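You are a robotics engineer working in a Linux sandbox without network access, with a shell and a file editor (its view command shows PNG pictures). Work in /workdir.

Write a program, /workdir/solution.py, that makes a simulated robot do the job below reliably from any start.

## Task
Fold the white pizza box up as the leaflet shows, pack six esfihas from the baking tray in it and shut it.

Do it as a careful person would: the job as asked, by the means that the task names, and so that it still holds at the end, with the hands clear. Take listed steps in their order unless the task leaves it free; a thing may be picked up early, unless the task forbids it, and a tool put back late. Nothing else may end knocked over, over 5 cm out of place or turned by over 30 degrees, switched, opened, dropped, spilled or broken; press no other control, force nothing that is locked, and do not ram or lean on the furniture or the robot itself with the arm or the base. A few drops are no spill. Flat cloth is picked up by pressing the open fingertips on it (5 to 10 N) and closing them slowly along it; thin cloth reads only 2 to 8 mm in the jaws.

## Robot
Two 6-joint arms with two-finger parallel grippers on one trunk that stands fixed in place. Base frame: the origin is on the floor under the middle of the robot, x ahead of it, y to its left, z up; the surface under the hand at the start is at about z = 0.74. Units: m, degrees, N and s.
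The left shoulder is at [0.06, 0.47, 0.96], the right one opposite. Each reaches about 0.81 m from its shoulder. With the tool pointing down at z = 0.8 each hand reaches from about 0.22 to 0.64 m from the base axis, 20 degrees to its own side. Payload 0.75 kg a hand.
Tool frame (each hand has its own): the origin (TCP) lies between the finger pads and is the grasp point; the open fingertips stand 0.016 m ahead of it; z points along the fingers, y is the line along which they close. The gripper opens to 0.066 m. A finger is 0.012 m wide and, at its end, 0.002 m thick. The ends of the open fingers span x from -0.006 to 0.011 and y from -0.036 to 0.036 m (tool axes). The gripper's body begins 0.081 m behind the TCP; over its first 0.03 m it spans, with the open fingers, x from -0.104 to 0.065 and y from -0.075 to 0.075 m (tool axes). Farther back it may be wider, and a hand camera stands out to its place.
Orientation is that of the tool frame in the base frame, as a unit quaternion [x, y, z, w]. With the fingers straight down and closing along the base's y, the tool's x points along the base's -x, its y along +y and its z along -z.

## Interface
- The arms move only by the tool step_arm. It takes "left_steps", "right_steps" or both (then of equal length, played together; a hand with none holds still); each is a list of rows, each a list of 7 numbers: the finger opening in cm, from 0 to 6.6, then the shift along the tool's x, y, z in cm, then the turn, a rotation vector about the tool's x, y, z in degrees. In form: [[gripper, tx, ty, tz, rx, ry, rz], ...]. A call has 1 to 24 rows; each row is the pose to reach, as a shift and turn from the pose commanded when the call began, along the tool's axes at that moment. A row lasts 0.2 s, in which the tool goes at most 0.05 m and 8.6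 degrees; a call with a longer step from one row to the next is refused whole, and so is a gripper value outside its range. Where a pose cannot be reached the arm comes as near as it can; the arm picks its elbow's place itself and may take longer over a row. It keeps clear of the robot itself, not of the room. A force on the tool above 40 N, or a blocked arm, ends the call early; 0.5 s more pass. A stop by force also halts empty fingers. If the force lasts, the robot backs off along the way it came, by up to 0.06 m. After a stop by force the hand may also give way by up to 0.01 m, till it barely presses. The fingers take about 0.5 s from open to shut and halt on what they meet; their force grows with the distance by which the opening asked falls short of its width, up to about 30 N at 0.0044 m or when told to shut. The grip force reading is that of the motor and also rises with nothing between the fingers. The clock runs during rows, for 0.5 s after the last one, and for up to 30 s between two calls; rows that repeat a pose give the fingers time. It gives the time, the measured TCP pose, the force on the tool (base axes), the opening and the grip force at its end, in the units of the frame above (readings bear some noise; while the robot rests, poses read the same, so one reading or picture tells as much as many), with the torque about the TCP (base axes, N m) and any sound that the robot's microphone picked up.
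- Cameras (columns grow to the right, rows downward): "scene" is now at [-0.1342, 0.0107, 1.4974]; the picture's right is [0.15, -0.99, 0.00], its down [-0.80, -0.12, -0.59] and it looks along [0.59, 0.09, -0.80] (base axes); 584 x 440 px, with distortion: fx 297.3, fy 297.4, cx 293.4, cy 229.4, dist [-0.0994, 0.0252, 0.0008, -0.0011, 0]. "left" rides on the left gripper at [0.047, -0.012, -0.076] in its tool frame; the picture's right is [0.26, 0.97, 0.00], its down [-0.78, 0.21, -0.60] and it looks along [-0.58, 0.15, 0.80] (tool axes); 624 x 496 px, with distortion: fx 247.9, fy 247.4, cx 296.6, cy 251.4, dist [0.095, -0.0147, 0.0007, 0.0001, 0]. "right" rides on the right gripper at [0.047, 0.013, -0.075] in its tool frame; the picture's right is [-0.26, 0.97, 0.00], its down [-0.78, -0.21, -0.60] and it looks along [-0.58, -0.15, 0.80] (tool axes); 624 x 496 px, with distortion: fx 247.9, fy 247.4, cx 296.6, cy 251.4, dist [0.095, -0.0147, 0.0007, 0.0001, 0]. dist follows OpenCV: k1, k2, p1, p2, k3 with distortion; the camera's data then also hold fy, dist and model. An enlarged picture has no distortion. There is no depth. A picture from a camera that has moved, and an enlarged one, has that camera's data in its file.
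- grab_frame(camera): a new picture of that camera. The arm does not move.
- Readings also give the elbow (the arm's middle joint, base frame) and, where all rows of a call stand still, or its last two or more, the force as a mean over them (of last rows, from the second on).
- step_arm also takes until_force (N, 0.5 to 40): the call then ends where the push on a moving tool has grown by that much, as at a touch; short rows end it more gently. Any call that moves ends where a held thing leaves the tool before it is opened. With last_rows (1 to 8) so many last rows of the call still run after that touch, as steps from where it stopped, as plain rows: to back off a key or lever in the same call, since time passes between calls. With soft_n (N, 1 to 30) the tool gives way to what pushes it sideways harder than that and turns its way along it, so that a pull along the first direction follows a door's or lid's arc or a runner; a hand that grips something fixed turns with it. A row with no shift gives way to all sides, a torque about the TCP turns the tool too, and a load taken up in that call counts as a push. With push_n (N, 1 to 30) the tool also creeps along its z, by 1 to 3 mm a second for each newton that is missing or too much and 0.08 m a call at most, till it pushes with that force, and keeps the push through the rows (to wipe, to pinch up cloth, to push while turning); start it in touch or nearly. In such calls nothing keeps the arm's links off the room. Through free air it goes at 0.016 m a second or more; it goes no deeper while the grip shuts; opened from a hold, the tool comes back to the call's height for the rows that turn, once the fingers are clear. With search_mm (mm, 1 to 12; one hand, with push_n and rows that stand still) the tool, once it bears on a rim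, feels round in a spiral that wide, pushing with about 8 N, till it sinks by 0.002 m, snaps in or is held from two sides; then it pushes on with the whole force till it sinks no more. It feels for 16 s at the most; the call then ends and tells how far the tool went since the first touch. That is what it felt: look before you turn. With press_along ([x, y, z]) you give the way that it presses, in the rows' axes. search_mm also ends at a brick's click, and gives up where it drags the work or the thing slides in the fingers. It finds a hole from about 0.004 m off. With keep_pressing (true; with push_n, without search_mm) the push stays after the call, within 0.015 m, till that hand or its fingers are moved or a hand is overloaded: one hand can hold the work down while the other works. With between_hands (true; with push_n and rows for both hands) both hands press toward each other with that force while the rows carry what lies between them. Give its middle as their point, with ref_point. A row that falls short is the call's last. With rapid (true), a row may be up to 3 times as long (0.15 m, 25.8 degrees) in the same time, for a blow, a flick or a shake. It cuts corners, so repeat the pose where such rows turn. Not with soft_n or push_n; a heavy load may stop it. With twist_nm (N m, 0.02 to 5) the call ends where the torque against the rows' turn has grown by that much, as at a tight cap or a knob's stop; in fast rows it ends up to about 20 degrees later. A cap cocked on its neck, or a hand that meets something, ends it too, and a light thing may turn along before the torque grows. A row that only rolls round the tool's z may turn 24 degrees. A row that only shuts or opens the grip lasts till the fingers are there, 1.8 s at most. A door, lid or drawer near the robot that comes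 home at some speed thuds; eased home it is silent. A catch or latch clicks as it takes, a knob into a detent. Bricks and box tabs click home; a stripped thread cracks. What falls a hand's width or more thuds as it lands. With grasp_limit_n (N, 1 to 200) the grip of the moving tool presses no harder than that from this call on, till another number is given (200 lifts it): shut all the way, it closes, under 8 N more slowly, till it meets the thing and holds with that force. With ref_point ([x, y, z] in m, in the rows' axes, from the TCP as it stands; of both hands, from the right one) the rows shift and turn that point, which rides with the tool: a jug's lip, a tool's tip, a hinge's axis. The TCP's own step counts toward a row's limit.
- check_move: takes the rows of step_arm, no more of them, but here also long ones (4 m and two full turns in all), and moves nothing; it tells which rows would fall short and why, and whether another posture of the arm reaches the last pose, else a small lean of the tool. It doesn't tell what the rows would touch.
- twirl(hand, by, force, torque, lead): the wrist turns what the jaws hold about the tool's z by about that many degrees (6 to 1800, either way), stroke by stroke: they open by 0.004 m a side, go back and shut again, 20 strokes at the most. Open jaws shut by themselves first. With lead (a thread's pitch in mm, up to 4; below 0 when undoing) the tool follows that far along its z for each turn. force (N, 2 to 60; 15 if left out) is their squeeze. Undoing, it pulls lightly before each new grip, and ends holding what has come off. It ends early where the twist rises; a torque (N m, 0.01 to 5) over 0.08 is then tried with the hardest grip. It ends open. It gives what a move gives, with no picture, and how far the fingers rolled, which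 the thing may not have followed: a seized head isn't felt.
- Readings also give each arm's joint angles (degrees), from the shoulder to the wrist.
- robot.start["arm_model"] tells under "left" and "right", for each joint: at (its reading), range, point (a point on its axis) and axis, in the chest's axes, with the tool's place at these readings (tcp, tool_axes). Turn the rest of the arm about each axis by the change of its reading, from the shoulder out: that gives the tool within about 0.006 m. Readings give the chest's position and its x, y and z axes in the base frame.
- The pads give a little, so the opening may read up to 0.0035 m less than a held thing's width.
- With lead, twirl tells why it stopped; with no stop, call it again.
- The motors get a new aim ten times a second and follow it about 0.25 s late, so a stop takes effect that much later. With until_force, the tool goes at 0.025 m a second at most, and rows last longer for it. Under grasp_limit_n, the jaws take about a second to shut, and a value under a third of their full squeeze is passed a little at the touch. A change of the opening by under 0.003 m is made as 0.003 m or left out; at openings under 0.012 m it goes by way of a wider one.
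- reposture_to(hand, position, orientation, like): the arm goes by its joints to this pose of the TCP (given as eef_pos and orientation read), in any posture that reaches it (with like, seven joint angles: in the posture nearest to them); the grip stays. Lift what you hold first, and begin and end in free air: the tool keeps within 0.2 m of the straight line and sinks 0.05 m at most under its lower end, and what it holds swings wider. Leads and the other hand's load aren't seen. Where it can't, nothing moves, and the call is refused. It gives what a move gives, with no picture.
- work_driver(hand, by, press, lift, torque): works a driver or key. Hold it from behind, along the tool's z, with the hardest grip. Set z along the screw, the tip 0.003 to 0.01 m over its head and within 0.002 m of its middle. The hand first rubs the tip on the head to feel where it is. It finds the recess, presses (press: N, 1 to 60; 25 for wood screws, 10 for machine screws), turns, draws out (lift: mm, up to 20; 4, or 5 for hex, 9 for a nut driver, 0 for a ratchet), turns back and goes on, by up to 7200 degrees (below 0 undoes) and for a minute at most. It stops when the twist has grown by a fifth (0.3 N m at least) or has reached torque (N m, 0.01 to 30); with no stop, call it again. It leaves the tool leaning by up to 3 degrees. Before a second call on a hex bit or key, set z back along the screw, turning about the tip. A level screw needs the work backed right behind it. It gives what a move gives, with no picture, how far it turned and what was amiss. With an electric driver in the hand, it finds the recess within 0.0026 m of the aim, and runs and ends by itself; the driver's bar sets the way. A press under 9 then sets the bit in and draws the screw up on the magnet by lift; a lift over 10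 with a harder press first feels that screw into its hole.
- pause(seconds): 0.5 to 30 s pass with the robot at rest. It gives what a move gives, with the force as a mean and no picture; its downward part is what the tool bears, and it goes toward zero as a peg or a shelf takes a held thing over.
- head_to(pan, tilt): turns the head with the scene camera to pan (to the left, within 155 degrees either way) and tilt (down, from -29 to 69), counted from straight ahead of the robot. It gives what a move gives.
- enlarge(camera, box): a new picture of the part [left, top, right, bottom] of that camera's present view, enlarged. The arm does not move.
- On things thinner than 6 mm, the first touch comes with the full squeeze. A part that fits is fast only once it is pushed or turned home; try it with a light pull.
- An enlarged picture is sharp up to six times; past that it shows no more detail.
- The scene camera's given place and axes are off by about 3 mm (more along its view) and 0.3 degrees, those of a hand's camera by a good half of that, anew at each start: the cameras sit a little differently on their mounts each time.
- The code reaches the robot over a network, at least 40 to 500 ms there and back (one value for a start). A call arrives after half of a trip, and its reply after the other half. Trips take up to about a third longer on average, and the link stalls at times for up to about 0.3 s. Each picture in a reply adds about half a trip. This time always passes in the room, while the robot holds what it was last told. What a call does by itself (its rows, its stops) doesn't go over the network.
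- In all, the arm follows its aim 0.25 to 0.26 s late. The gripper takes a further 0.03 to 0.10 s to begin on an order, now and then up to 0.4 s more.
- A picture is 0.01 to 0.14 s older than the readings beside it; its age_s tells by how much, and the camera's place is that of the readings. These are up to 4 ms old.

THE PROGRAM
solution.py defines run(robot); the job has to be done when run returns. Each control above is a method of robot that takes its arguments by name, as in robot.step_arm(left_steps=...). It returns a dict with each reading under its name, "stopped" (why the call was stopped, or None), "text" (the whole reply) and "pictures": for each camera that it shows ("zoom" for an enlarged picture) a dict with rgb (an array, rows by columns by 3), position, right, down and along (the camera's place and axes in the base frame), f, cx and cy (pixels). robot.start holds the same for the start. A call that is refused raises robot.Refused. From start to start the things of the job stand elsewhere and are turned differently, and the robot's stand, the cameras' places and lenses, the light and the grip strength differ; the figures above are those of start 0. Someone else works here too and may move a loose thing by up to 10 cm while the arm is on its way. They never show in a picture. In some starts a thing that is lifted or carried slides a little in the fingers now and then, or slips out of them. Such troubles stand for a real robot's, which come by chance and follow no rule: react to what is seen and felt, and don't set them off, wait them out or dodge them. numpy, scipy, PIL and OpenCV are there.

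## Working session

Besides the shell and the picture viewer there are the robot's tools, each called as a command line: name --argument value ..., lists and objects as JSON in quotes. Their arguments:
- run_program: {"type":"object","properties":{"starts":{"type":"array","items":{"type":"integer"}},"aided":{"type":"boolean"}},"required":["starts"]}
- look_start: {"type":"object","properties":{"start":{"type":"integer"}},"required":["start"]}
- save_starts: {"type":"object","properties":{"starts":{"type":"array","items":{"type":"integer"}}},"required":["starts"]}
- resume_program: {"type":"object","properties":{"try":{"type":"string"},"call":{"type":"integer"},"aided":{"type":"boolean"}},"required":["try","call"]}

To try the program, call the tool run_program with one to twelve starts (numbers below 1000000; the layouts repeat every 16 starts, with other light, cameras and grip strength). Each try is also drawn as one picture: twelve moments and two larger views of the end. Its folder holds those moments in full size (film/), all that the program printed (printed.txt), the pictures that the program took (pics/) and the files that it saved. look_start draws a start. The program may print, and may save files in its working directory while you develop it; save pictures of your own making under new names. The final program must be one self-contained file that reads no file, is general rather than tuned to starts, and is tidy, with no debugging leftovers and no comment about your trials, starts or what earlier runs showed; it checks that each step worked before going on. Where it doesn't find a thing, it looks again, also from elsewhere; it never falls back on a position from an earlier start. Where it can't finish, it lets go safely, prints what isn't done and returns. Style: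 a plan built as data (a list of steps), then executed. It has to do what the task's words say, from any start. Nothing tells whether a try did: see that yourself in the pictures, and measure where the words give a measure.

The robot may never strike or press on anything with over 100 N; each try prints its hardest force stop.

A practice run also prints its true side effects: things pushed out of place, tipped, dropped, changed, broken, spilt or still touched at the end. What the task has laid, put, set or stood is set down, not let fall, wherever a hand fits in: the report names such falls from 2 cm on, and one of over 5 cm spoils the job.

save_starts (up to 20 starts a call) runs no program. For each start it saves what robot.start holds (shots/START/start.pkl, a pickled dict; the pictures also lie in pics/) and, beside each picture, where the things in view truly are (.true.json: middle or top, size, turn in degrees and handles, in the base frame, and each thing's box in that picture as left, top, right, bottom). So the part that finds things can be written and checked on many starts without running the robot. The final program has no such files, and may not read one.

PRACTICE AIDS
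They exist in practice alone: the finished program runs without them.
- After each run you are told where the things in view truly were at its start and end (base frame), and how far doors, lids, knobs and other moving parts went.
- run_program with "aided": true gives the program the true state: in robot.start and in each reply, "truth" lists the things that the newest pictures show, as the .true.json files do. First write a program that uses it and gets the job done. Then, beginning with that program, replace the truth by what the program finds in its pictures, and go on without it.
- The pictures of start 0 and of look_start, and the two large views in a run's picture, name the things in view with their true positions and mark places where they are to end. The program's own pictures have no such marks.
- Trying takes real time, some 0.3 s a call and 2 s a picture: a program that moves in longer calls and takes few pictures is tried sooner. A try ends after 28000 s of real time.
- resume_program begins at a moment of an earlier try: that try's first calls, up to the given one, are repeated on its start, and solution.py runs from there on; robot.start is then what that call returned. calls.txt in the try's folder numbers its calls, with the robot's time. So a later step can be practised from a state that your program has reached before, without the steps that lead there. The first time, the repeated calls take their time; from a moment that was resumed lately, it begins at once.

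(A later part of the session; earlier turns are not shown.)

View /workdir/runs/002_start0/film.png

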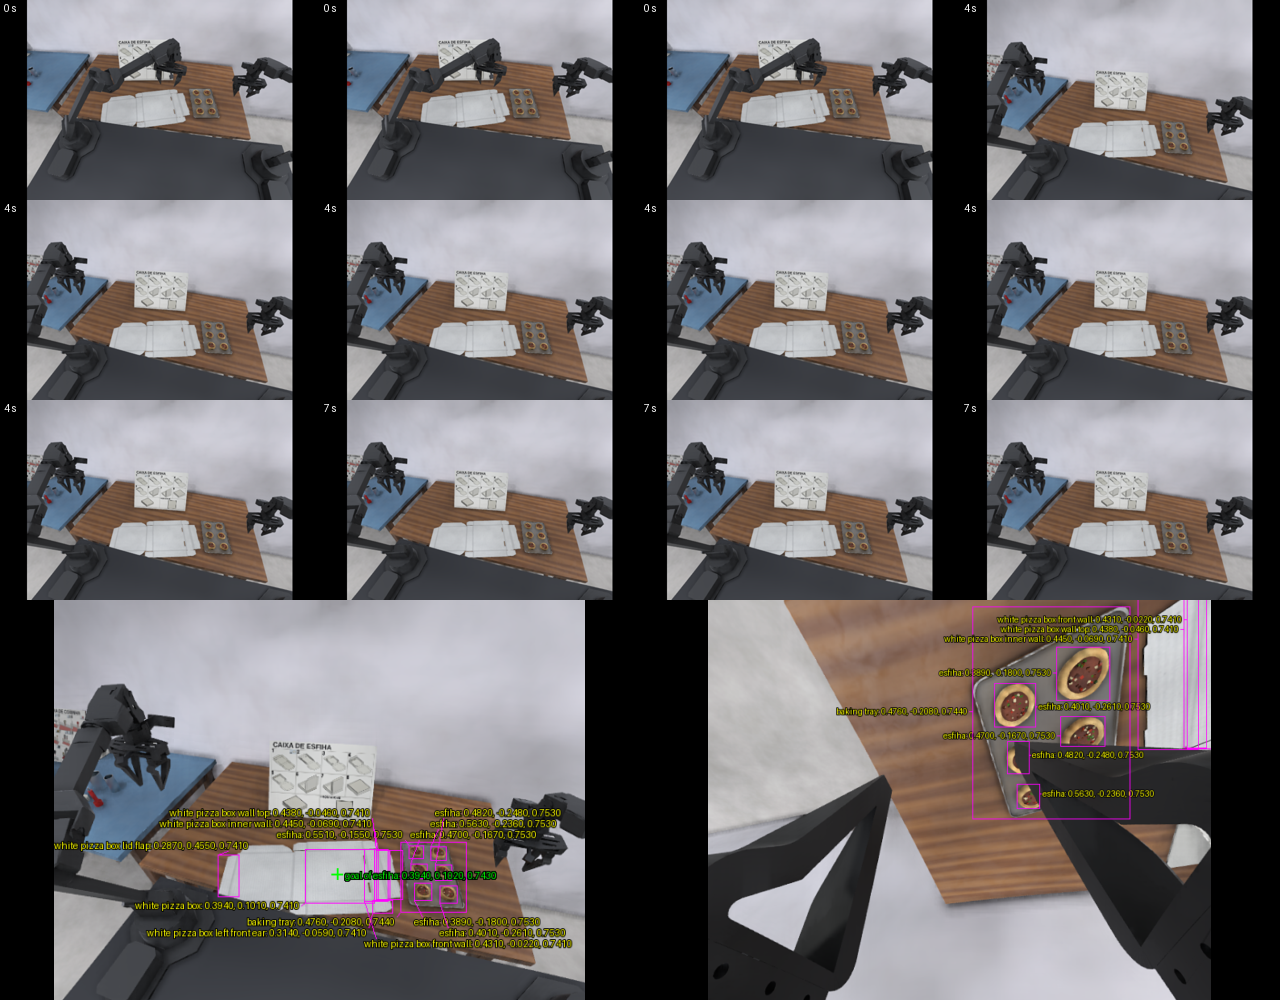

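```bash
cd /workdir/runs/002_start0/pics; python3 -c "
from PIL import Image
a=[Image.open(f'00{i}_zoom.png') for i in (5,7,6,8)]
print([x.size for x in a])
W=Image.new('RGB',(584*2,443*2))
for i,x in enumerate(a): W.paste(x,((i%2)*584,(i//2)*443))
W=W.resize((1752,1329),Image.LANCZOS)
W.save('/tmp/a.png')
Image.open('009_zoom.png').resize((1168,886),Image.LANCZOS).save('/tmp/b.png')
"
```

```text
[(584, 443), (584, 443), (584, 443), (584, 443)]
```

View /tmp/a.png

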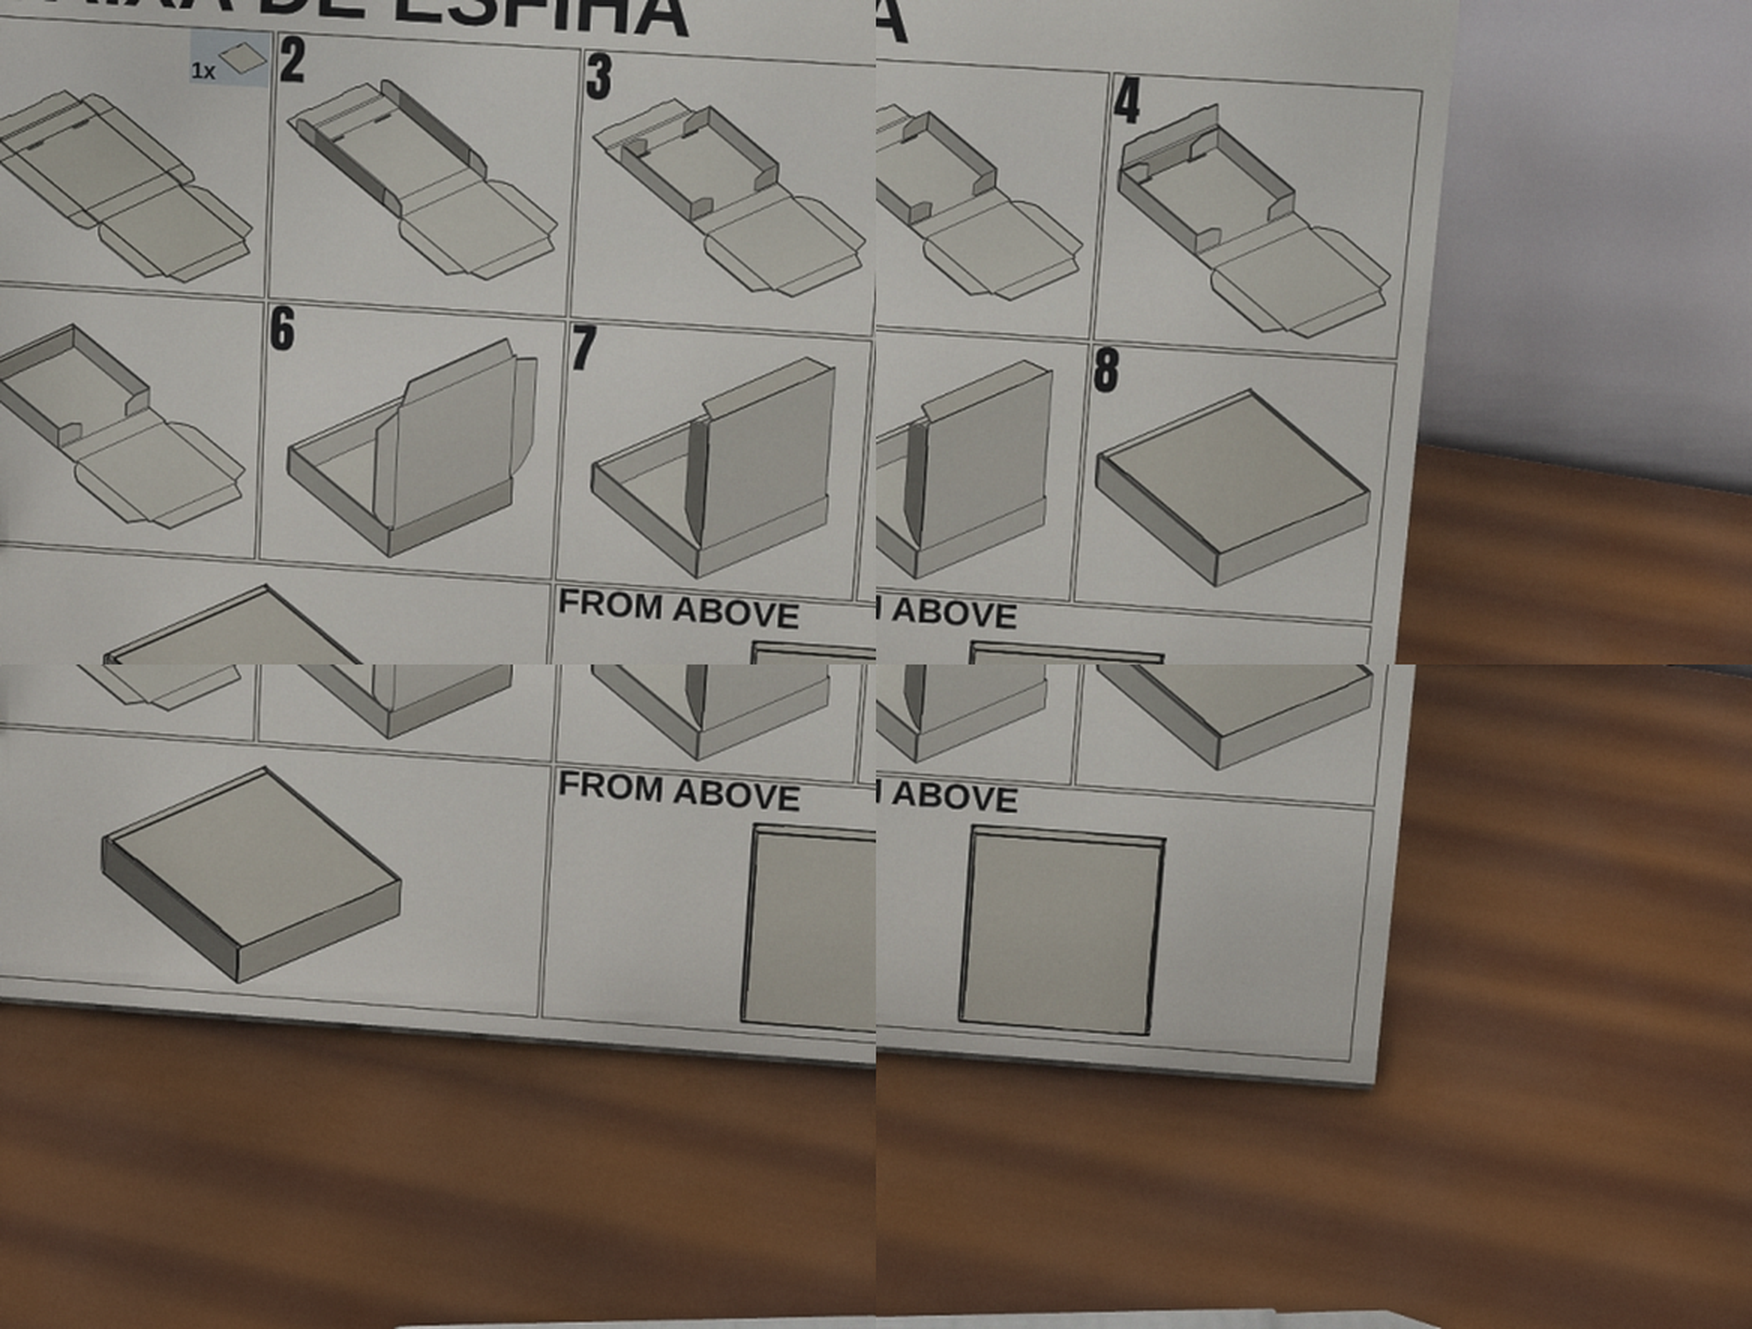

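View /tmp/b.png

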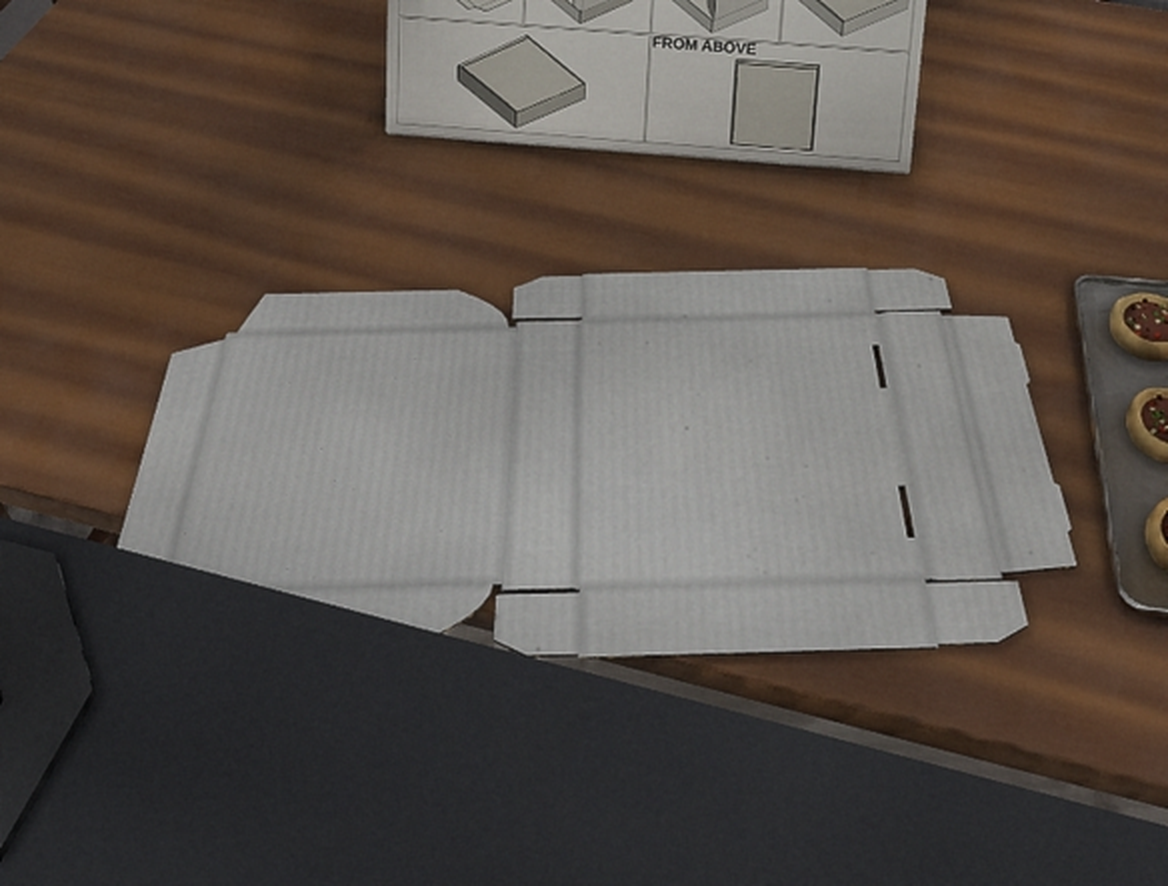

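```bash
cd /workdir; cat > solution.py <<'E'
import numpy as np, time, os, json
def run(robot):
    print(os.getcwd())
    t=time.time()
    r=robot.step_arm(left_steps=[[6.6,0,0,2*i,0,0,0] for i in range(1,6)])
    print(time.time()-t, r.keys(), r['pictures'].keys()); print(r['text'])
    print([x['name'] for x in r.get('truth',[])])
    r=robot.check_move(left_steps=[[6.6,0,0,1,0,0,0],[6.6,-60,0,0,0,0,0]])
    print(r.keys(),r['text'])
    r=robot.step_arm(left_steps=[[0,0,0,0,0,0,0]])
    print(r['left_eef_pos'],r['left_gripper_width'],r['clock'])
    r=robot.pause(seconds=1)
    print(r['left_eef_pos'],r['left_force'],r['clock'],len(r.get('truth',[])))
    t=time.time()
    r=robot.grab_frame(camera='left')
    print(time.time()-t,r.keys(),[x['name'] for x in r.get('truth',[])])
    r=robot.reposture_to(hand='left',position=[0.25,0.55,1.15],orientation=[0,1,0,0])
    r=robot.head_to(pan=15,tilt=52)
    r=robot.grab_frame(camera='scene')
    print([x['name'] for x in r.get('truth',[])])
    p=r['pictures']['scene']
    def proj(X):
        d=np.array(X)-p['position']
        return np.array([d@p['right'],d@p['down']])/(d@p['along'])*p['f']+[p['cx'],p['cy']]
    for P in ([0.43,-0.02,0.74],[0.37,0.17,0.74],[0.32,0.36,0.74]):
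        c=proj(P)
        r=robot.enlarge(camera='scene',box=[int(c[0]-60),int(c[1]-50),int(c[0]+60),int(c[1]+50)])
        print([x['name'] for x in r.get('truth',[])])
    print(r.get('truth'))
    print([a for a in dir(robot) if a[0]!='_'])
E
```

```text
(no output)
```

run_program --starts '[6]' --aided true

```text
start 6: the program ran to its end; ended at 11 s after 11 calls; force stops 0; side effects: none; picture: runs/003_start6/film.png
truly, at the start (base frame, m): white pizza box middle [0.413, 0.142, 0.741], turned 1.0 degrees; esfiha middle [0.474, -0.345, 0.753], turned 1.0 degrees; white pizza box inside top [0.412, 0.144, 0.743], turned 1.0 degrees; esfiha middle [0.397, -0.318, 0.753], turned 51.0 degrees; esfiha middle [0.502, -0.268, 0.753], turned -99.0 degrees; esfiha middle [0.452, -0.163, 0.753], turned -149.0 degrees; esfiha middle [0.424, -0.24, 0.753], turned -49.0 degrees; esfiha middle [0.529, -0.19, 0.753], turned 161.0 degrees; white pizza box front wall middle [0.415, 0.014, 0.741], turned to -0.0 degrees (shut 90.0, open 0.0); white pizza box left front ear middle [0.292, 0.01, 0.741], turned to 0.0 degrees (shut 90.0, open 0.0); white pizza box wall top middle [0.416, -0.011, 0.741], turned to 0.0 degrees (shut 90.0, open 0.0); white pizza box inner wall middle [0.416, -0.035, 0.741], turned to 0.0 degrees (shut 90.0, open 0.0); white pizza box left side middle [0.289, 0.14, 0.741], turned to 0.0 degrees (shut 90.0, open 0.0); white pizza box right front ear middle [0.538, 0.014, 0.741], turned to 0.0 degrees (shut 90.0, open 0.0); white pizza box right side middle [0.536, 0.145, 0.741], turned to 0.0 degrees (shut 90.0, open 0.0); baking tray middle [0.463, -0.254, 0.744], turned 161.0 degrees
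truly, at the end (base frame, m): white pizza box middle [0.413, 0.142, 0.741], turned 1.0 degrees; esfiha middle [0.474, -0.345, 0.753], turned 1.0 degrees; white pizza box inside top [0.412, 0.144, 0.743], turned 1.0 degrees; esfiha middle [0.397, -0.318, 0.753], turned 51.0 degrees; esfiha middle [0.502, -0.268, 0.753], turned -99.0 degrees; esfiha middle [0.452, -0.163, 0.753], turned -149.0 degrees; esfiha middle [0.424, -0.24, 0.753], turned -49.0 degrees; esfiha middle [0.529, -0.19, 0.753], turned 161.0 degrees; baking tray middle [0.463, -0.254, 0.744], turned 161.0 degrees; white pizza box inner wall middle [0.416, -0.035, 0.741], turned to 0.0 degrees (shut 90.0, open 0.0); white pizza box wall top middle [0.416, -0.011, 0.741], turned to 0.0 degrees (shut 90.0, open 0.0); white pizza box left front ear middle [0.292, 0.01, 0.741], turned to 0.0 degrees (shut 90.0, open 0.0); white pizza box front wall middle [0.415, 0.014, 0.741], turned to -0.0 degrees (shut 90.0, open 0.0); white pizza box lid flap middle [0.405, 0.512, 0.741], turned to 0.0 degrees (shut 90.0, open 0.0); white pizza box left lid wing middle [0.294, 0.394, 0.741], turned to 0.0 degrees (shut 90.0, open 0.0)
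truly, parts that move: white pizza box front wall turns from 90 (shut) to 0 (open) degrees: -0 at the start, -0 to -0 on the way, -0 at the end; white pizza box left front ear turns from 90 (shut) to 0 (open) degrees: 0 at the start, 0 to 0 on the way, 0 at the end; white pizza box wall top turns from 90 (shut) to 0 (open) degrees: 0 at the start, 0 to 0 on the way, 0 at the end; white pizza box inner wall turns from 90 (shut) to 0 (open) degrees: 0 at the start, 0 to 0 on the way, 0 at the end; white pizza box left side turns from 90 (shut) to 0 (open) degrees: 0 at the start, 0 to 0 on the way, 0 at the end; white pizza box right front ear turns from 90 (shut) to 0 (open) degrees: 0 at the start, 0 to 0 on the way, 0 at the end; white pizza box right side turns from 90 (shut) to 0 (open) degrees: 0 at the start, 0 to 0 on the way, 0 at the end; white pizza box left back ear turns from 90 (shut) to 0 (open) degrees: 0 at the start, 0 to 0 on the way, 0 at the end
ntre': [0.413, 0.142, 0.741], 'size': [0.203, 0.213, 0.003], 'yaw': 1.0, 'tilt': 0, 'foot_top_z': [0.74, 0.743]}, {'name': 'esfiha', 'centre': [0.474, -0.345, 0.753], 'size': [0.052, 0.051, 0.018], 'yaw': 1.0, 'tilt': 0, 'foot_top_z': [0.744, 0.762]}, {'name': 'white pizza box inside', 'top': [0.412, 0.144, 0.743], 'size': [0.176, 0.176], 'yaw': 1.0}, {'name': 'esfiha', 'centre': [0.397, -0.318, 0.753], 'size': [0.052, 0.051, 0.018], 'yaw': 51.0, 'tilt': 0, 'foot_top_z': [0.744, 0.762]}, {'name': 'esfiha', 'centre': [0.502, -0.268, 0.753], 'size': [0.052, 0.051, 0.018], 'yaw': -99.0, 'tilt': 0, 'foot_top_z': [0.744, 0.762]}, {'name': 'esfiha', 'centre': [0.452, -0.163, 0.753], 'size': [0.052, 0.051, 0.018], 'yaw': -149.0, 'tilt': 0, 'foot_top_z': [0.744, 0.762]}, {'name': 'esfiha', 'centre': [0.424, -0.24, 0.753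], 'size': [0.052, 0.051, 0.018], 'yaw': -49.0, 'tilt': 0, 'foot_top_z': [0.744, 0.762]}, {'name': 'esfiha', 'centre': [0.529, -0.19, 0.753], 'size': [0.052, 0.051, 0.018], 'yaw': 161.0, 'tilt': 0, 'foot_top_z': [0.744, 0.762]}, {'name': 'baking tray', 'centre': [0.463, -0.254, 0.744], 'size': [0.175, 0.26, 0.009], 'yaw': 161.0, 'tilt': 0, 'foot_top_z': [0.74, 0.749]}, {'name': 'white pizza box inner wall', 'centre': [0.416, -0.035, 0.741], 'handles': [[0.416, -0.048, 0.741]], 'moves': 'turns', 'axis': [-1.0, -0.02, 0.0], 'pivot': [0.416, -0.014, 0.741], 'now': 0.0, 'shut_open': [90.0, 0.0]}, {'name': 'white pizza box wall top', 'centre': [0.416, -0.011, 0.741], 'moves': 'turns', 'axis': [-1.0, -0.02, 0.0], 'pivot': [0.415, -0.007, 0.741], 'now': 0.0, 'shut_open': [90.0, 0.0]}, {'name': 'white pizza box left front ear', 'centre': [0.292, 0.01, 0.741], 'handles': [[0.301, -0.011, 0.741]], 'moves': 'turns', 'axis': [-1.0, -0.02, 0.0], 'pivot': [0.291, 0.037, 0.741], 'now': 0.0, 'shut_open': [90.0, 0.0]}, {'name': 'white pizza box front wall', 'centre': [0.415, 0.014, 0.741], 'moves': 'turns', 'axis': [-1.0, -0.02, 0.0], 'pivot': [0.415, 0.036, 0.741], 'now': -0.0, 'shut_open': [90.0, 0.0]}, {'name': 'white pizza box lid flap', 'centre': [0.405, 0.512, 0.741], 'handles': [[0.405, 0.522, 0.741]], 'moves': 'turns', 'axis': [1.0, 0.02, 0.0], 'pivot': [0.406, 0.495, 0.741], 'now': 0.0, 'shut_open': [90.0, 0.0]}, {'name': 'white pizza box left lid wing', 'centre': [0.294, 0.394, 0.741], 'handles': [[0.283, 0.403, 0.741]], 'moves': 'turns', 'axis': [-0.02, 1.0, 0.0], 'pivot': [0.311, 0.392, 0.741], 'now': 0.0, 'shut_open': [90.0, 0.0]}]
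['Refused', 'start']
```

```bash
cd /workdir/runs/003_start6; cut -c1-600 printed.txt | head -50; cat calls.txt; ls pics; python3 -c "
from PIL import Image
a=[Image.open(f'pics/0{i:02d}_zoom.png') for i in (11,10,9)]
W=Image.new('RGB',(584*3,a[0].size[1]))
for i,x in enumerate(a): W.paste(x,(i*584,0))
W.save('/tmp/a.png')"
```

```text
/workdir/runs/003_start6
0.9289569854736328 dict_keys(['stopped', 'text', 'clock', 'left_eef_pos', 'left_orientation', 'left_force', 'left_moment', 'left_gripper_width', 'left_gripper_force', 'left_joint angles', 'left_elbow', 'right_eef_pos', 'right_orientation', 'right_force', 'right_moment', 'right_gripper_width', 'right_gripper_force', 'right_joint angles', 'right_elbow', "left joints allow a turn about the tool's z of", 'chest position', 'chest axes', 'head pan, tilt', 'truth', 'pictures']) dict_keys([])
clock: 1.7
left_eef_pos: [0.3503, 0.0282, 0.9033]
left_orientation: [0.003, 1.0, 0.011, -0.007]
left_force: [4.3, -7.8, -0.3]
left_moment: [0.06, -0.02, -0.01]
left_gripper_width: 0.066
left_gripper_force: 0.1
left_joint angles: [56.7, 39.8, 0.0, 59.6, 0.1, 82.0, 56.3]
left_elbow: [0.1911, 0.2711, 1.152]
right_eef_pos: [0.3346, -0.2508, 1.0623]
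right_orientation: [-0.002, 1.0, -0.005, -0.007]
right_force: [0.7, -0.3, 0.7]
right_moment: [-0.06, 0.03, 0.05]
right_gripper_width: 0.066
right_gripper_force: 0.0
right_joint angles: [38.6, -0.9, 0.0, 90.7, 0.0, 91.2, 38.4]
right_elbow: [0.1029, -0.4359, 1.2611]
left joints allow a turn about the tool's z of: [230.0, -110.0]
chest position: [-0.0001, -0.0, 0.9599]
chest axes: [[1.0, 0.0, 0.0], [0.0, 1.0, 0.0], [0.0, 0.0, 1.0]]
head pan, tilt: [-3.6, 44.5]
['white pizza box', 'esfiha', 'white pizza box inside', 'esfiha', 'esfiha', 'esfiha', 'esfiha', 'esfiha', 'white pizza box front wall', 'white pizza box left front ear', 'white pizza box wall top', 'white pizza box inner wall', 'white pizza box left side', 'white pizza box right front ear', 'white pizza box right side', 'white pizza box left back ear']
dict_keys(['stopped', 'text', 'left hand would fall short', 'truth', 'pictures']) left hand would fall short: row 2 (row 2: the arm is stretched; short by 0.506 m and 0.0 degrees; no clear posture reaches the last pose from here)
[0.3496, 0.0297, 0.9028] 0.0 3.4
[0.3496, 0.0296, 0.903] [-1.7, 1.2, -1.7] 5.2 16
0.8440132141113281 dict_keys(['stopped', 'text', 'taken', 'truth', 'pictures']) ['white pizza box', 'esfiha', 'white pizza box inside', 'esfiha', 'esfiha', 'esfiha', 'esfiha', 'esfiha', 'white pizza box left front ear', 'white pizza box front wall', 'white pizza box wall top', 'white pizza box inner wall', 'white pizza box left side', 'white pizza box right front ear', 'white pizza box right side', 'white pizza box left back ear']
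['white pizza box', 'esfiha', 'white pizza box inside', 'esfiha', 'esfiha', 'esfiha', 'esfiha', 'esfiha', 'baking tray', 'white pizza box inner wall', 'white pizza box wall top', 'white pizza box left front ear', 'white pizza box front wall', 'white pizza box lid flap', 'white pizza box left lid wing']
['white pizza box', 'esfiha', 'white pizza box inside', 'esfiha', 'esfiha', 'esfiha', 'esfiha', 'esfiha', 'baking tray', 'white pizza box inner wall', 'white pizza box wall top', 'white pizza box left front ear', 'white pizza box front wall', 'white pizza box lid flap', 'white pizza box left lid wing']
['white pizza box', 'esfiha', 'white pizza box inside', 'esfiha', 'esfiha', 'esfiha', 'esfiha', 'esfiha', 'baking tray', 'white pizza box inner wall', 'white pizza box wall top', 'white pizza box left front ear', 'white pizza box front wall', 'white pizza box lid flap', 'white pizza box left lid wing']
['white pizza box', 'esfiha', 'white pizza box inside', 'esfiha', 'esfiha', 'esfiha', 'esfiha', 'esfiha', 'baking tray', 'white pizza box inner wall', 'white pizza box wall top', 'white pizza box left front ear', 'white pizza box front wall', 'white pizza box lid flap', 'white pizza box left lid wing']
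[{'name': 'white pizza box', 'centre': [0.413, 0.142, 0.741], 'size': [0.203, 0.213, 0.003], 'yaw': 1.0, 'tilt': 0, 'foot_top_z': [0.74, 0.743]}, {'name': 'esfiha', 'centre': [0.474, -0.345, 0.753], 'size': [0.052, 0.051, 0.018], 'yaw': 1.0, 'tilt': 0, 'foot_top_z': [0.744, 0.762]}, {'name': 'white pizza box inside', 'top': [0.412, 0.144, 0.743], 'size': [0.176, 0.176], 'yaw': 1.0}, {'name': 'esfiha', 'centre': [0.397, -0.318, 0.753], 'size': [0.052, 0.051, 0.018], 'yaw': 51.0, 'tilt': 0, 'foot_top_z': [0.744, 0.762]}, {'name': 'esfiha', 'centre': [0.502, -0.268, 0.753], 'size': [0.052, 0.051,
['Refused', 'start']
1 1.7 s step_arm
2 2.1 s check_move
3 3.4 s step_arm
4 5.2 s pause
5 5.4 s grab_frame
6 8.0 s reposture_to
7 9.4 s head_to
8 9.7 s grab_frame
9 10.0 s enlarge
10 10.3 s enlarge
11 10.7 s enlarge
000_left.json
000_left.png
000_right.json
000_right.png
000_scene.json
000_scene.png
006_left.json
006_left.png
009_scene.json
009_scene.png
010_zoom.json
010_zoom.png
011_zoom.json
011_zoom.png
012_zoom.json
012_zoom.pngTraceback (most recent call last):
  File "<string>", line 3, in <module>
    a=[Image.open(f'pics/0{i:02d}_zoom.png') for i in (11,10,9)]
       ~~~~~~~~~~^^^^^^^^^^^^^^^^^^^^^^^^^^^
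    fp = builtins.open(filename, "rb")
FileNotFoundError: [Errno 2] No such file or directory: 'pics/009_zoom.png'
```

View /tmp/a.png

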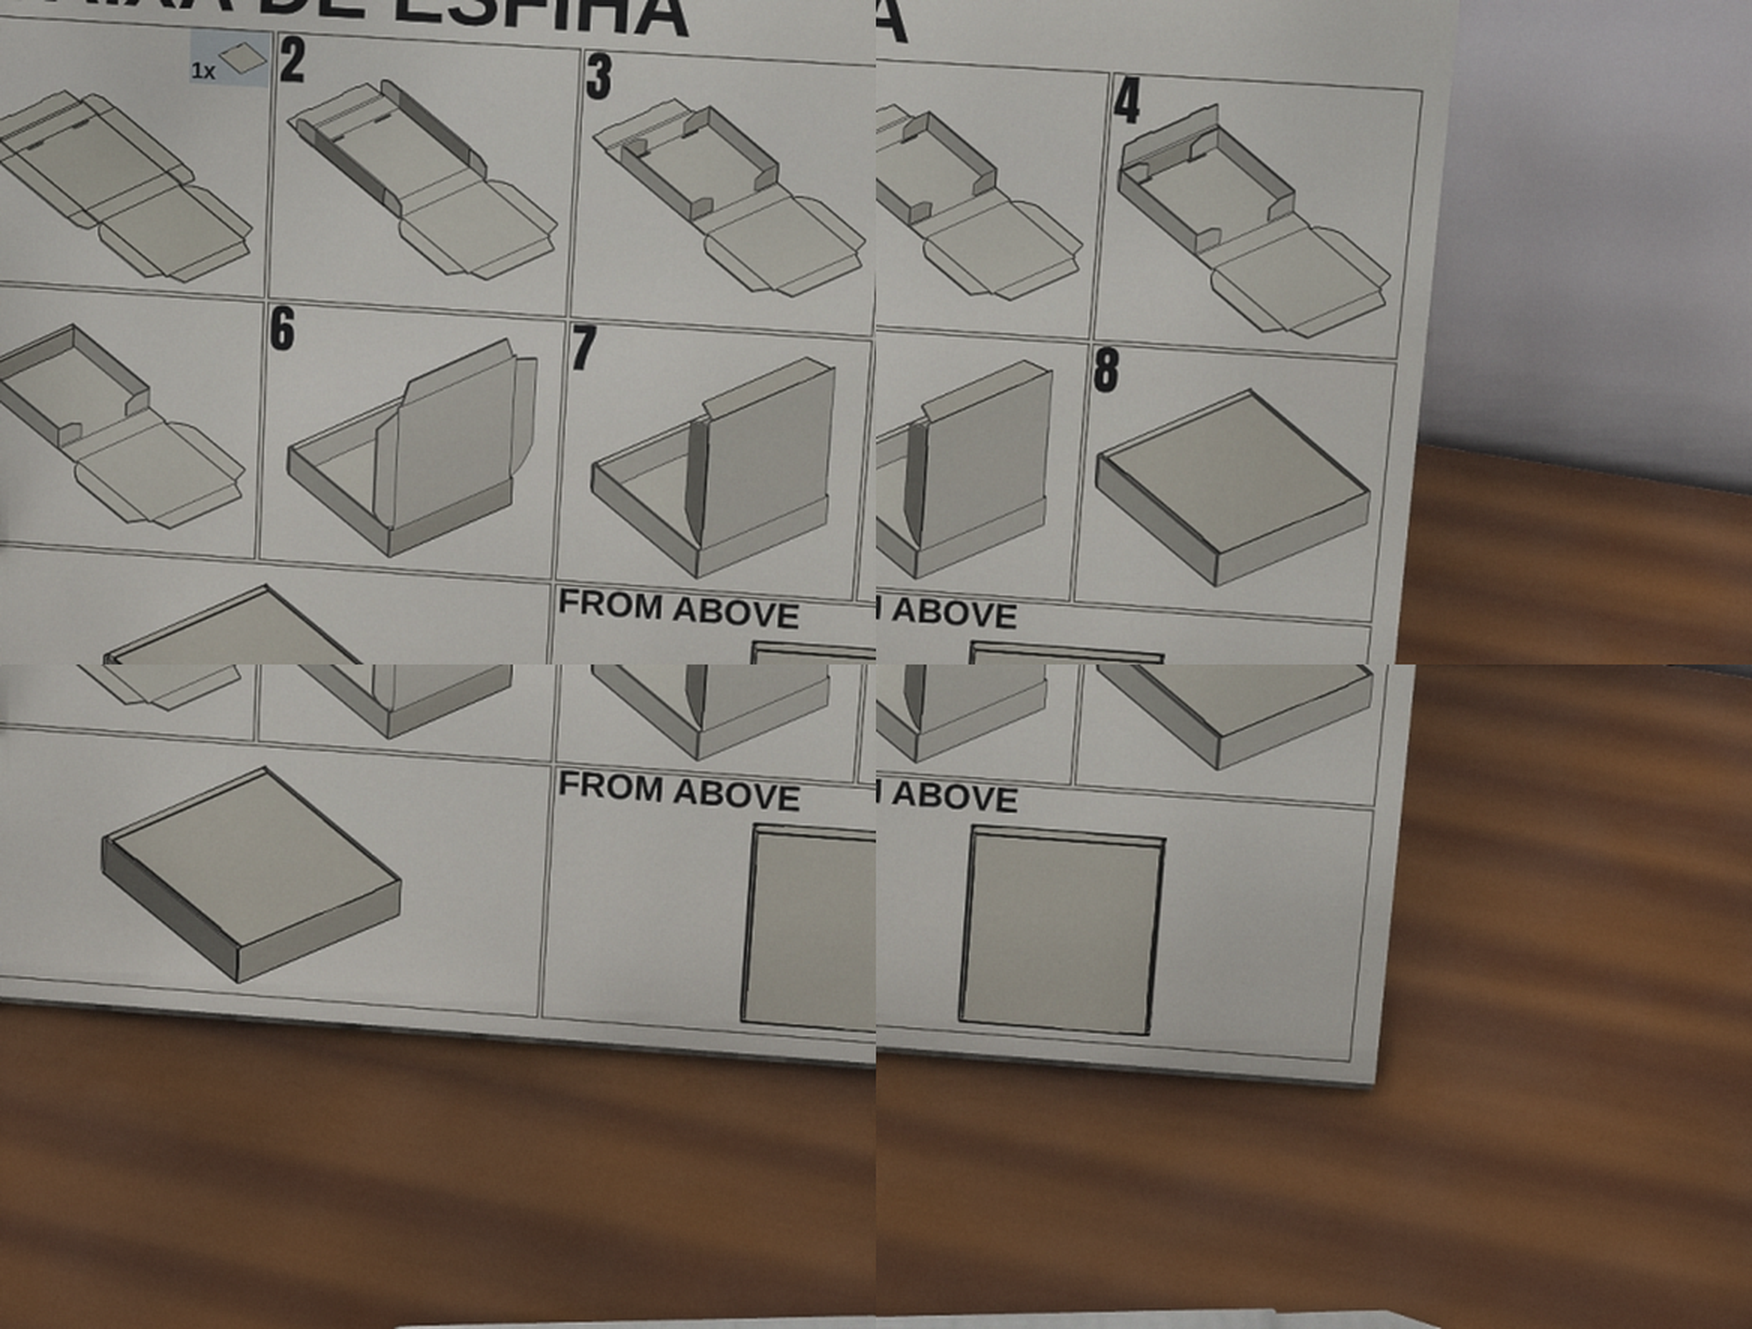

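```bash
mkdir -p /workdir/dev; cd /workdir/dev; cat > util.py <<'E'
import json,numpy as np,cv2
from PIL import Image
def load(path):
    p=json.load(open(path.replace('.png','.json')))
    p={k:(np.array(v,float) if isinstance(v,list) else v) for k,v in p.items()}
    p['rgb']=np.array(Image.open(path).convert('RGB'))
    return p
def proj(p,X):
    d=np.asarray(X,float)-p['position']
    z=d@p['along'];x=d@p['right']/z;y=d@p['down']/z
    if 'dist' in p:
        k1,k2,p1,p2,k3=p['dist'];r=x*x+y*y;s=1+k1*r+k2*r*r+k3*r**3
        x,y=x*s+2*p1*x*y+p2*(r+2*x*x),y*s+p1*(r+2*y*y)+2*p2*x*y
    return np.stack([x*p['f']+p['cx'],y*p.get('fy',p['f'])+p['cy']],-1)
def rect(p,c,yaw,us,vs,z):
    a=np.radians(yaw);U,V=np.meshgrid(us,vs,indexing='ij')
    X=np.stack([c[0]+U*np.cos(a)-V*np.sin(a),c[1]+U*np.sin(a)+V*np.cos(a),0*U+z],-1)
    q=proj(p,X).astype(np.float32)
    return cv2.remap(p['rgb'],q[...,0],q[...,1],cv2.INTER_CUBIC)
E
python3 - <<'E'
from util import *
us=np.arange(160,-160,-1/3)/1000;vs=np.arange(410,-220,-1/3)/1000
out=None
for n in (12,11,10):
    p=load(f'../runs/003_start6/pics/0{n}_zoom.png')
    im=rect(p,[0.4127,0.1422],1.1,us,vs,0.743)
    if out is None: out=im
    else:
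        m=cv2.erode((im.sum(2)>0).astype(np.uint8),np.ones((9,9)))>0; out[m]=im[m]
out=np.ascontiguousarray(out)
for u in range(-150,151,50):
    y=int((160-u)*3); cv2.line(out,(0,y),(12,y),(255,255,0),1); cv2.putText(out,str(u),(14,y+4),0,0.45,(255,255,0))
for v in range(-200,401,50):
    x=int((410-v)*3); cv2.line(out,(x,0),(x,12),(255,255,0),1); cv2.putText(out,str(v),(x-10,26),0,0.45,(255,255,0))
Image.fromarray(out).save('/tmp/a.png')
E
```

```text
(no output)
```

View /tmp/a.png

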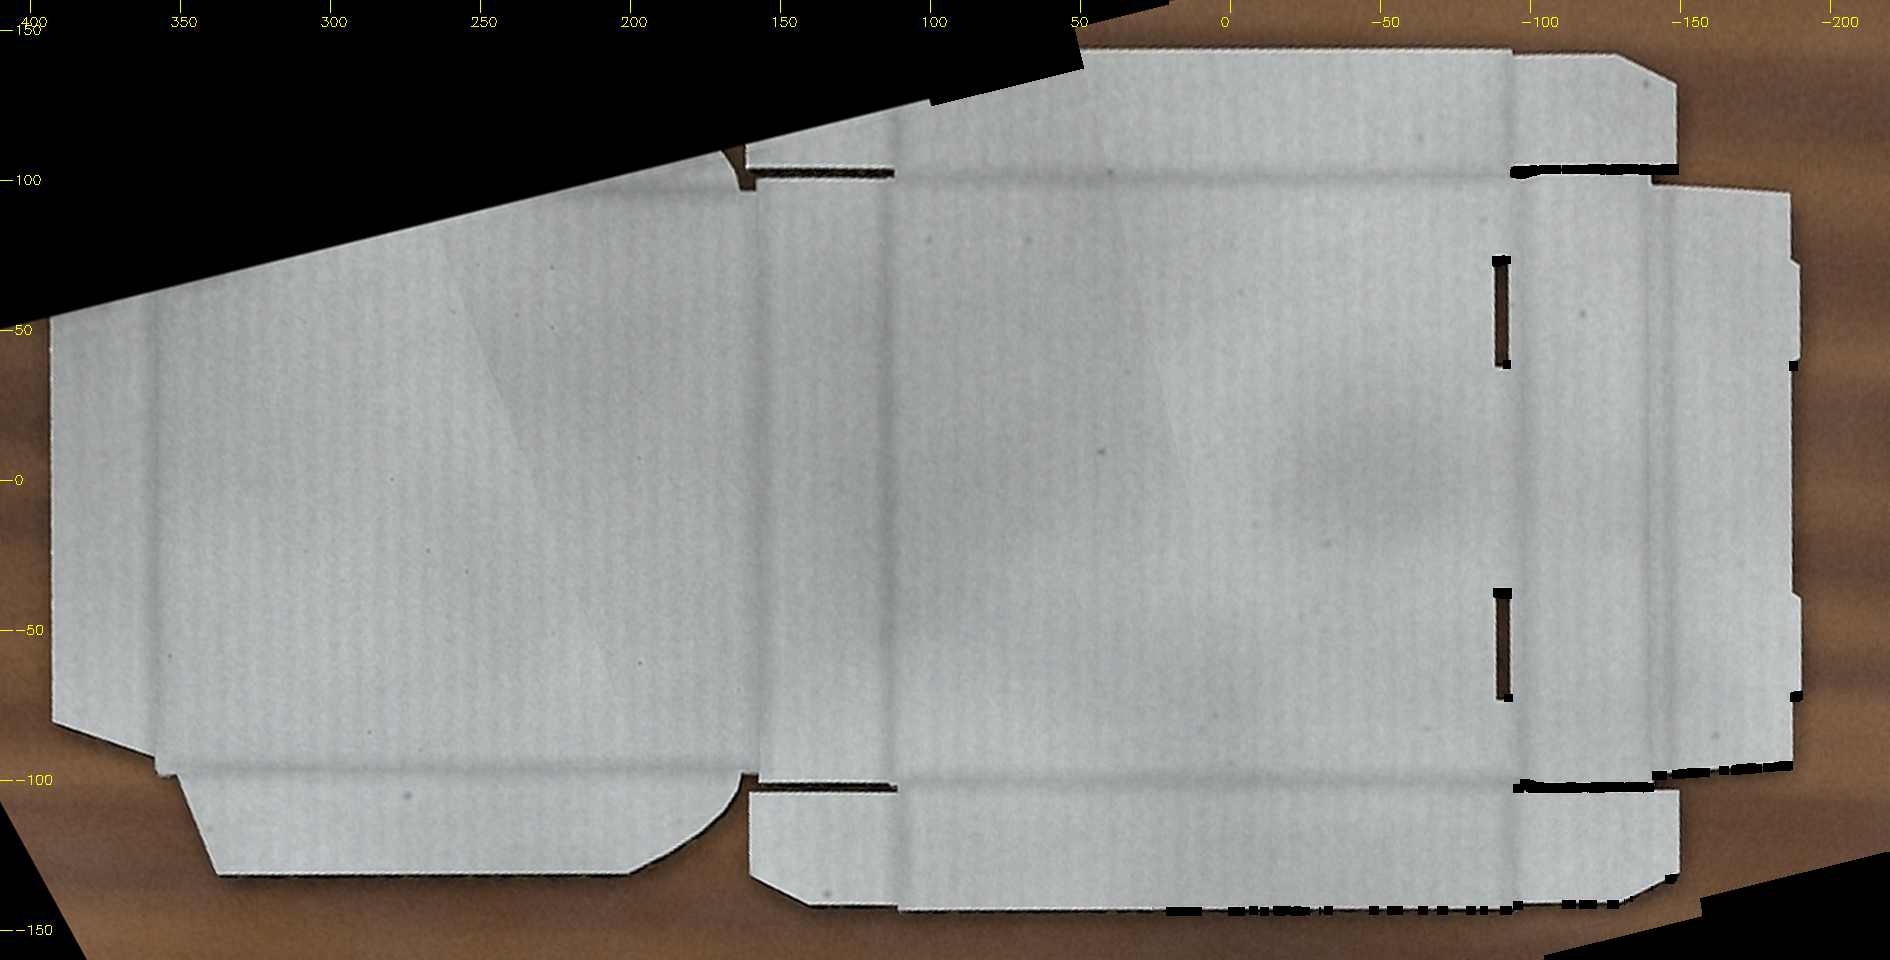

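```bash
cd /workdir/dev
cat > lib0.py <<'E'
import numpy as np, json, pickle, time
from scipy.spatial.transform import Rotation as Rot
def unit(v): v=np.asarray(v,float); return v/np.linalg.norm(v)
def frame(z,y):
    z=unit(z); y=np.asarray(y,float); y=unit(y-z*(y@z)); return np.column_stack([np.cross(y,z),y,z])
def rot(axis,deg): return Rot.from_rotvec(unit(axis)*np.radians(deg)).as_matrix()
DOWN=frame([0,0,-1],[0,1,0])
class Bot:
    def __init__(s,robot):
        s.r=robot; s.last=robot.start; s.cmd={h:s.pose(h) for h in('left','right')}; s.grip={h:robot.start[h+'_gripper_width']*100 for h in s.cmd}; s.log=[]
    def pose(s,h): return np.array(s.last[h+'_eef_pos']),Rot.from_quat(s.last[h+'_orientation']).as_matrix()
    def goto(s,h,p,R,**k):
        s.last=s.r.reposture_to(hand=h,position=list(map(float,p)),orientation=list(map(float,Rot.from_matrix(R).as_quat())),**k); s.cmd[h]=(np.array(p,float),R)
    def path(s,h,way,grip=None,step=0.02,turn=6,hold=1,**k):
        if grip is not None: s.grip[h]=grip
        P=[];p0,R0=s.cmd[h]
        for p,R in way:
            p=np.array(p,float); w=Rot.from_matrix(R0.T@R).as_rotvec(); n=int(max(1,np.ceil(np.linalg.norm(p-p0)/step),np.ceil(np.degrees(np.linalg.norm(w))/turn)))
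            P+=[(p0+(p-p0)*i/n,R0@Rot.from_rotvec(w*i/n).as_matrix()) for i in range(1,n+1)]; p0,R0=p,R
        P+=[P[-1]]*hold
        for i in range(0,len(P),24):
            p0,R0=s.cmd[h]
            rows=[[float(np.clip(s.grip[h],0,6.6))]+list(map(float,R0.T@(p-p0)*100))+list(map(float,np.degrees(Rot.from_matrix(R0.T@R).as_rotvec()))) for p,R in P[i:i+24]]
            s.last=s.r.step_arm(**{h+'_steps':rows},**k); s.cmd[h]=P[i:i+24][-1]
            if s.last['stopped']: print('STOP',s.last['stopped']); s.cmd[h]=s.pose(h); break
        return s.last
    def move(s,h,p,R=None,**k): return s.path(h,[(p,s.cmd[h][1] if R is None else R)],**k)
    def scene(s):
        s.sc=s.r.grab_frame(camera='scene')['pictures']['scene']; return s.sc
    def zoom(s,X,w=50):
        p=s.sc; d=np.array(X)-p['position']; c=np.array([d@p['right'],d@p['down']])/(d@p['along'])*p['f']+[p['cx'],p['cy']]
        return s.r.enlarge(camera='scene',box=[int(max(0,c[0]-w)),int(max(0,c[1]-w*.75)),int(min(584,c[0]+w)),int(min(440,c[1]+w*.75))])['pictures']['zoom']
    def truth(s): return {t['name'].replace('white pizza box ','').replace('white pizza ',''):t for t in s.last.get('truth',[])}
    def angles(s): return {k:t['now'] for k,t in s.truth().items() if 'now' in t and abs(t['now'])>0.4}
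    def show(s,h,tag=''):
        p,R=s.pose(h); pc,Rc=s.cmd[h]; b=s.truth().get('box',{})
        print(tag,h,np.round(p*1000,1),'d',np.round((p-pc)*1000,1),np.round(np.degrees(Rot.from_matrix(R@Rc.T).as_rotvec()),1),'F',s.last[h+'_force'],'g',s.last[h+'_gripper_width'],s.angles(),b.get('centre'),b.get('yaw'),b.get('tilt'),s.last.get('sound',''))
E
cat > e1.py <<'E'
def run(robot):
    b=Bot(robot); T=b.truth()['box']; c=np.array(T['centre']); rec=[]
    def snap(h):
        p=robot.grab_frame(camera=h)['pictures'][h]; rec.append((h,{k:v for k,v in b.last.items() if k not in('pictures',)},p,b.cmd[h])); b.show(h)
    b.goto('right',[0.3,-0.35,1.0],DOWN)
    for dx,dy,z,yaw,tilt in [(-.03,0,.95,0,0),(-.03,0,.88,0,0),(-.03,0.1,.88,0,0),(0,0.1,.88,-90,0),(0,0.2,.88,-90,0),(0,0,.88,90,0),(0.05,0.1,.88,-140,0),(0,0.1,.86,-90,20),(0,-0.05,.86,-60,35),(0,0.1,.88,-60,-25),(-.1,0.1,.85,0,0)]:
        R=rot([0,0,1],yaw)@rot([0,1,0],-tilt)@DOWN
        b.move('left',[c[0]+dx,c[1]+dy,z],R,step=0.04,turn=8,hold=2); snap('left')
    b.goto('left',[0.3,0.5,1.05],DOWN)
    for dx,dy,z,yaw,tilt in [(-.08,-.15,.92,45,0),(-.05,-.15,.87,90,0),(-.05,-.1,.87,60,20),(0,-.05,.86,60,35),(-.08,-.1,.86,0,0),(0,-.2,.86,110,10)]:
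        R=rot([0,0,1],yaw)@rot([0,1,0],-tilt)@DOWN
        b.move('right',[c[0]+dx,c[1]+dy,z],R,step=0.04,turn=8,hold=2); snap('right')
    pickle.dump((rec,b.truth(),robot.start['arm_model']),open('rec.pkl','wb'))
    robot.head_to(pan=0,tilt=45); b.scene()
    for yaw in (0,90):
        b.move('right',[0.3,-0.1,1.0],rot([0,0,1],yaw)@rot([0,1,0],-0)@DOWN,step=0.04,turn=8); b.zoom([0.3,-0.1,1.07],75); b.show('right')
    v=b.sc['position']-np.array([0.3,-0.1,1.07]); 
    for R in (frame([0,1,0],[-0.7,0,0.7]),frame([0,1,0],[0.7,0,0.7])):
        b.goto('right',[0.3,0.05,1.07],R); b.zoom([0.3,-0.02,1.07],75); b.show('right')
E
cat lib0.py e1.py > ../solution.py
```

```text
(no output)
```

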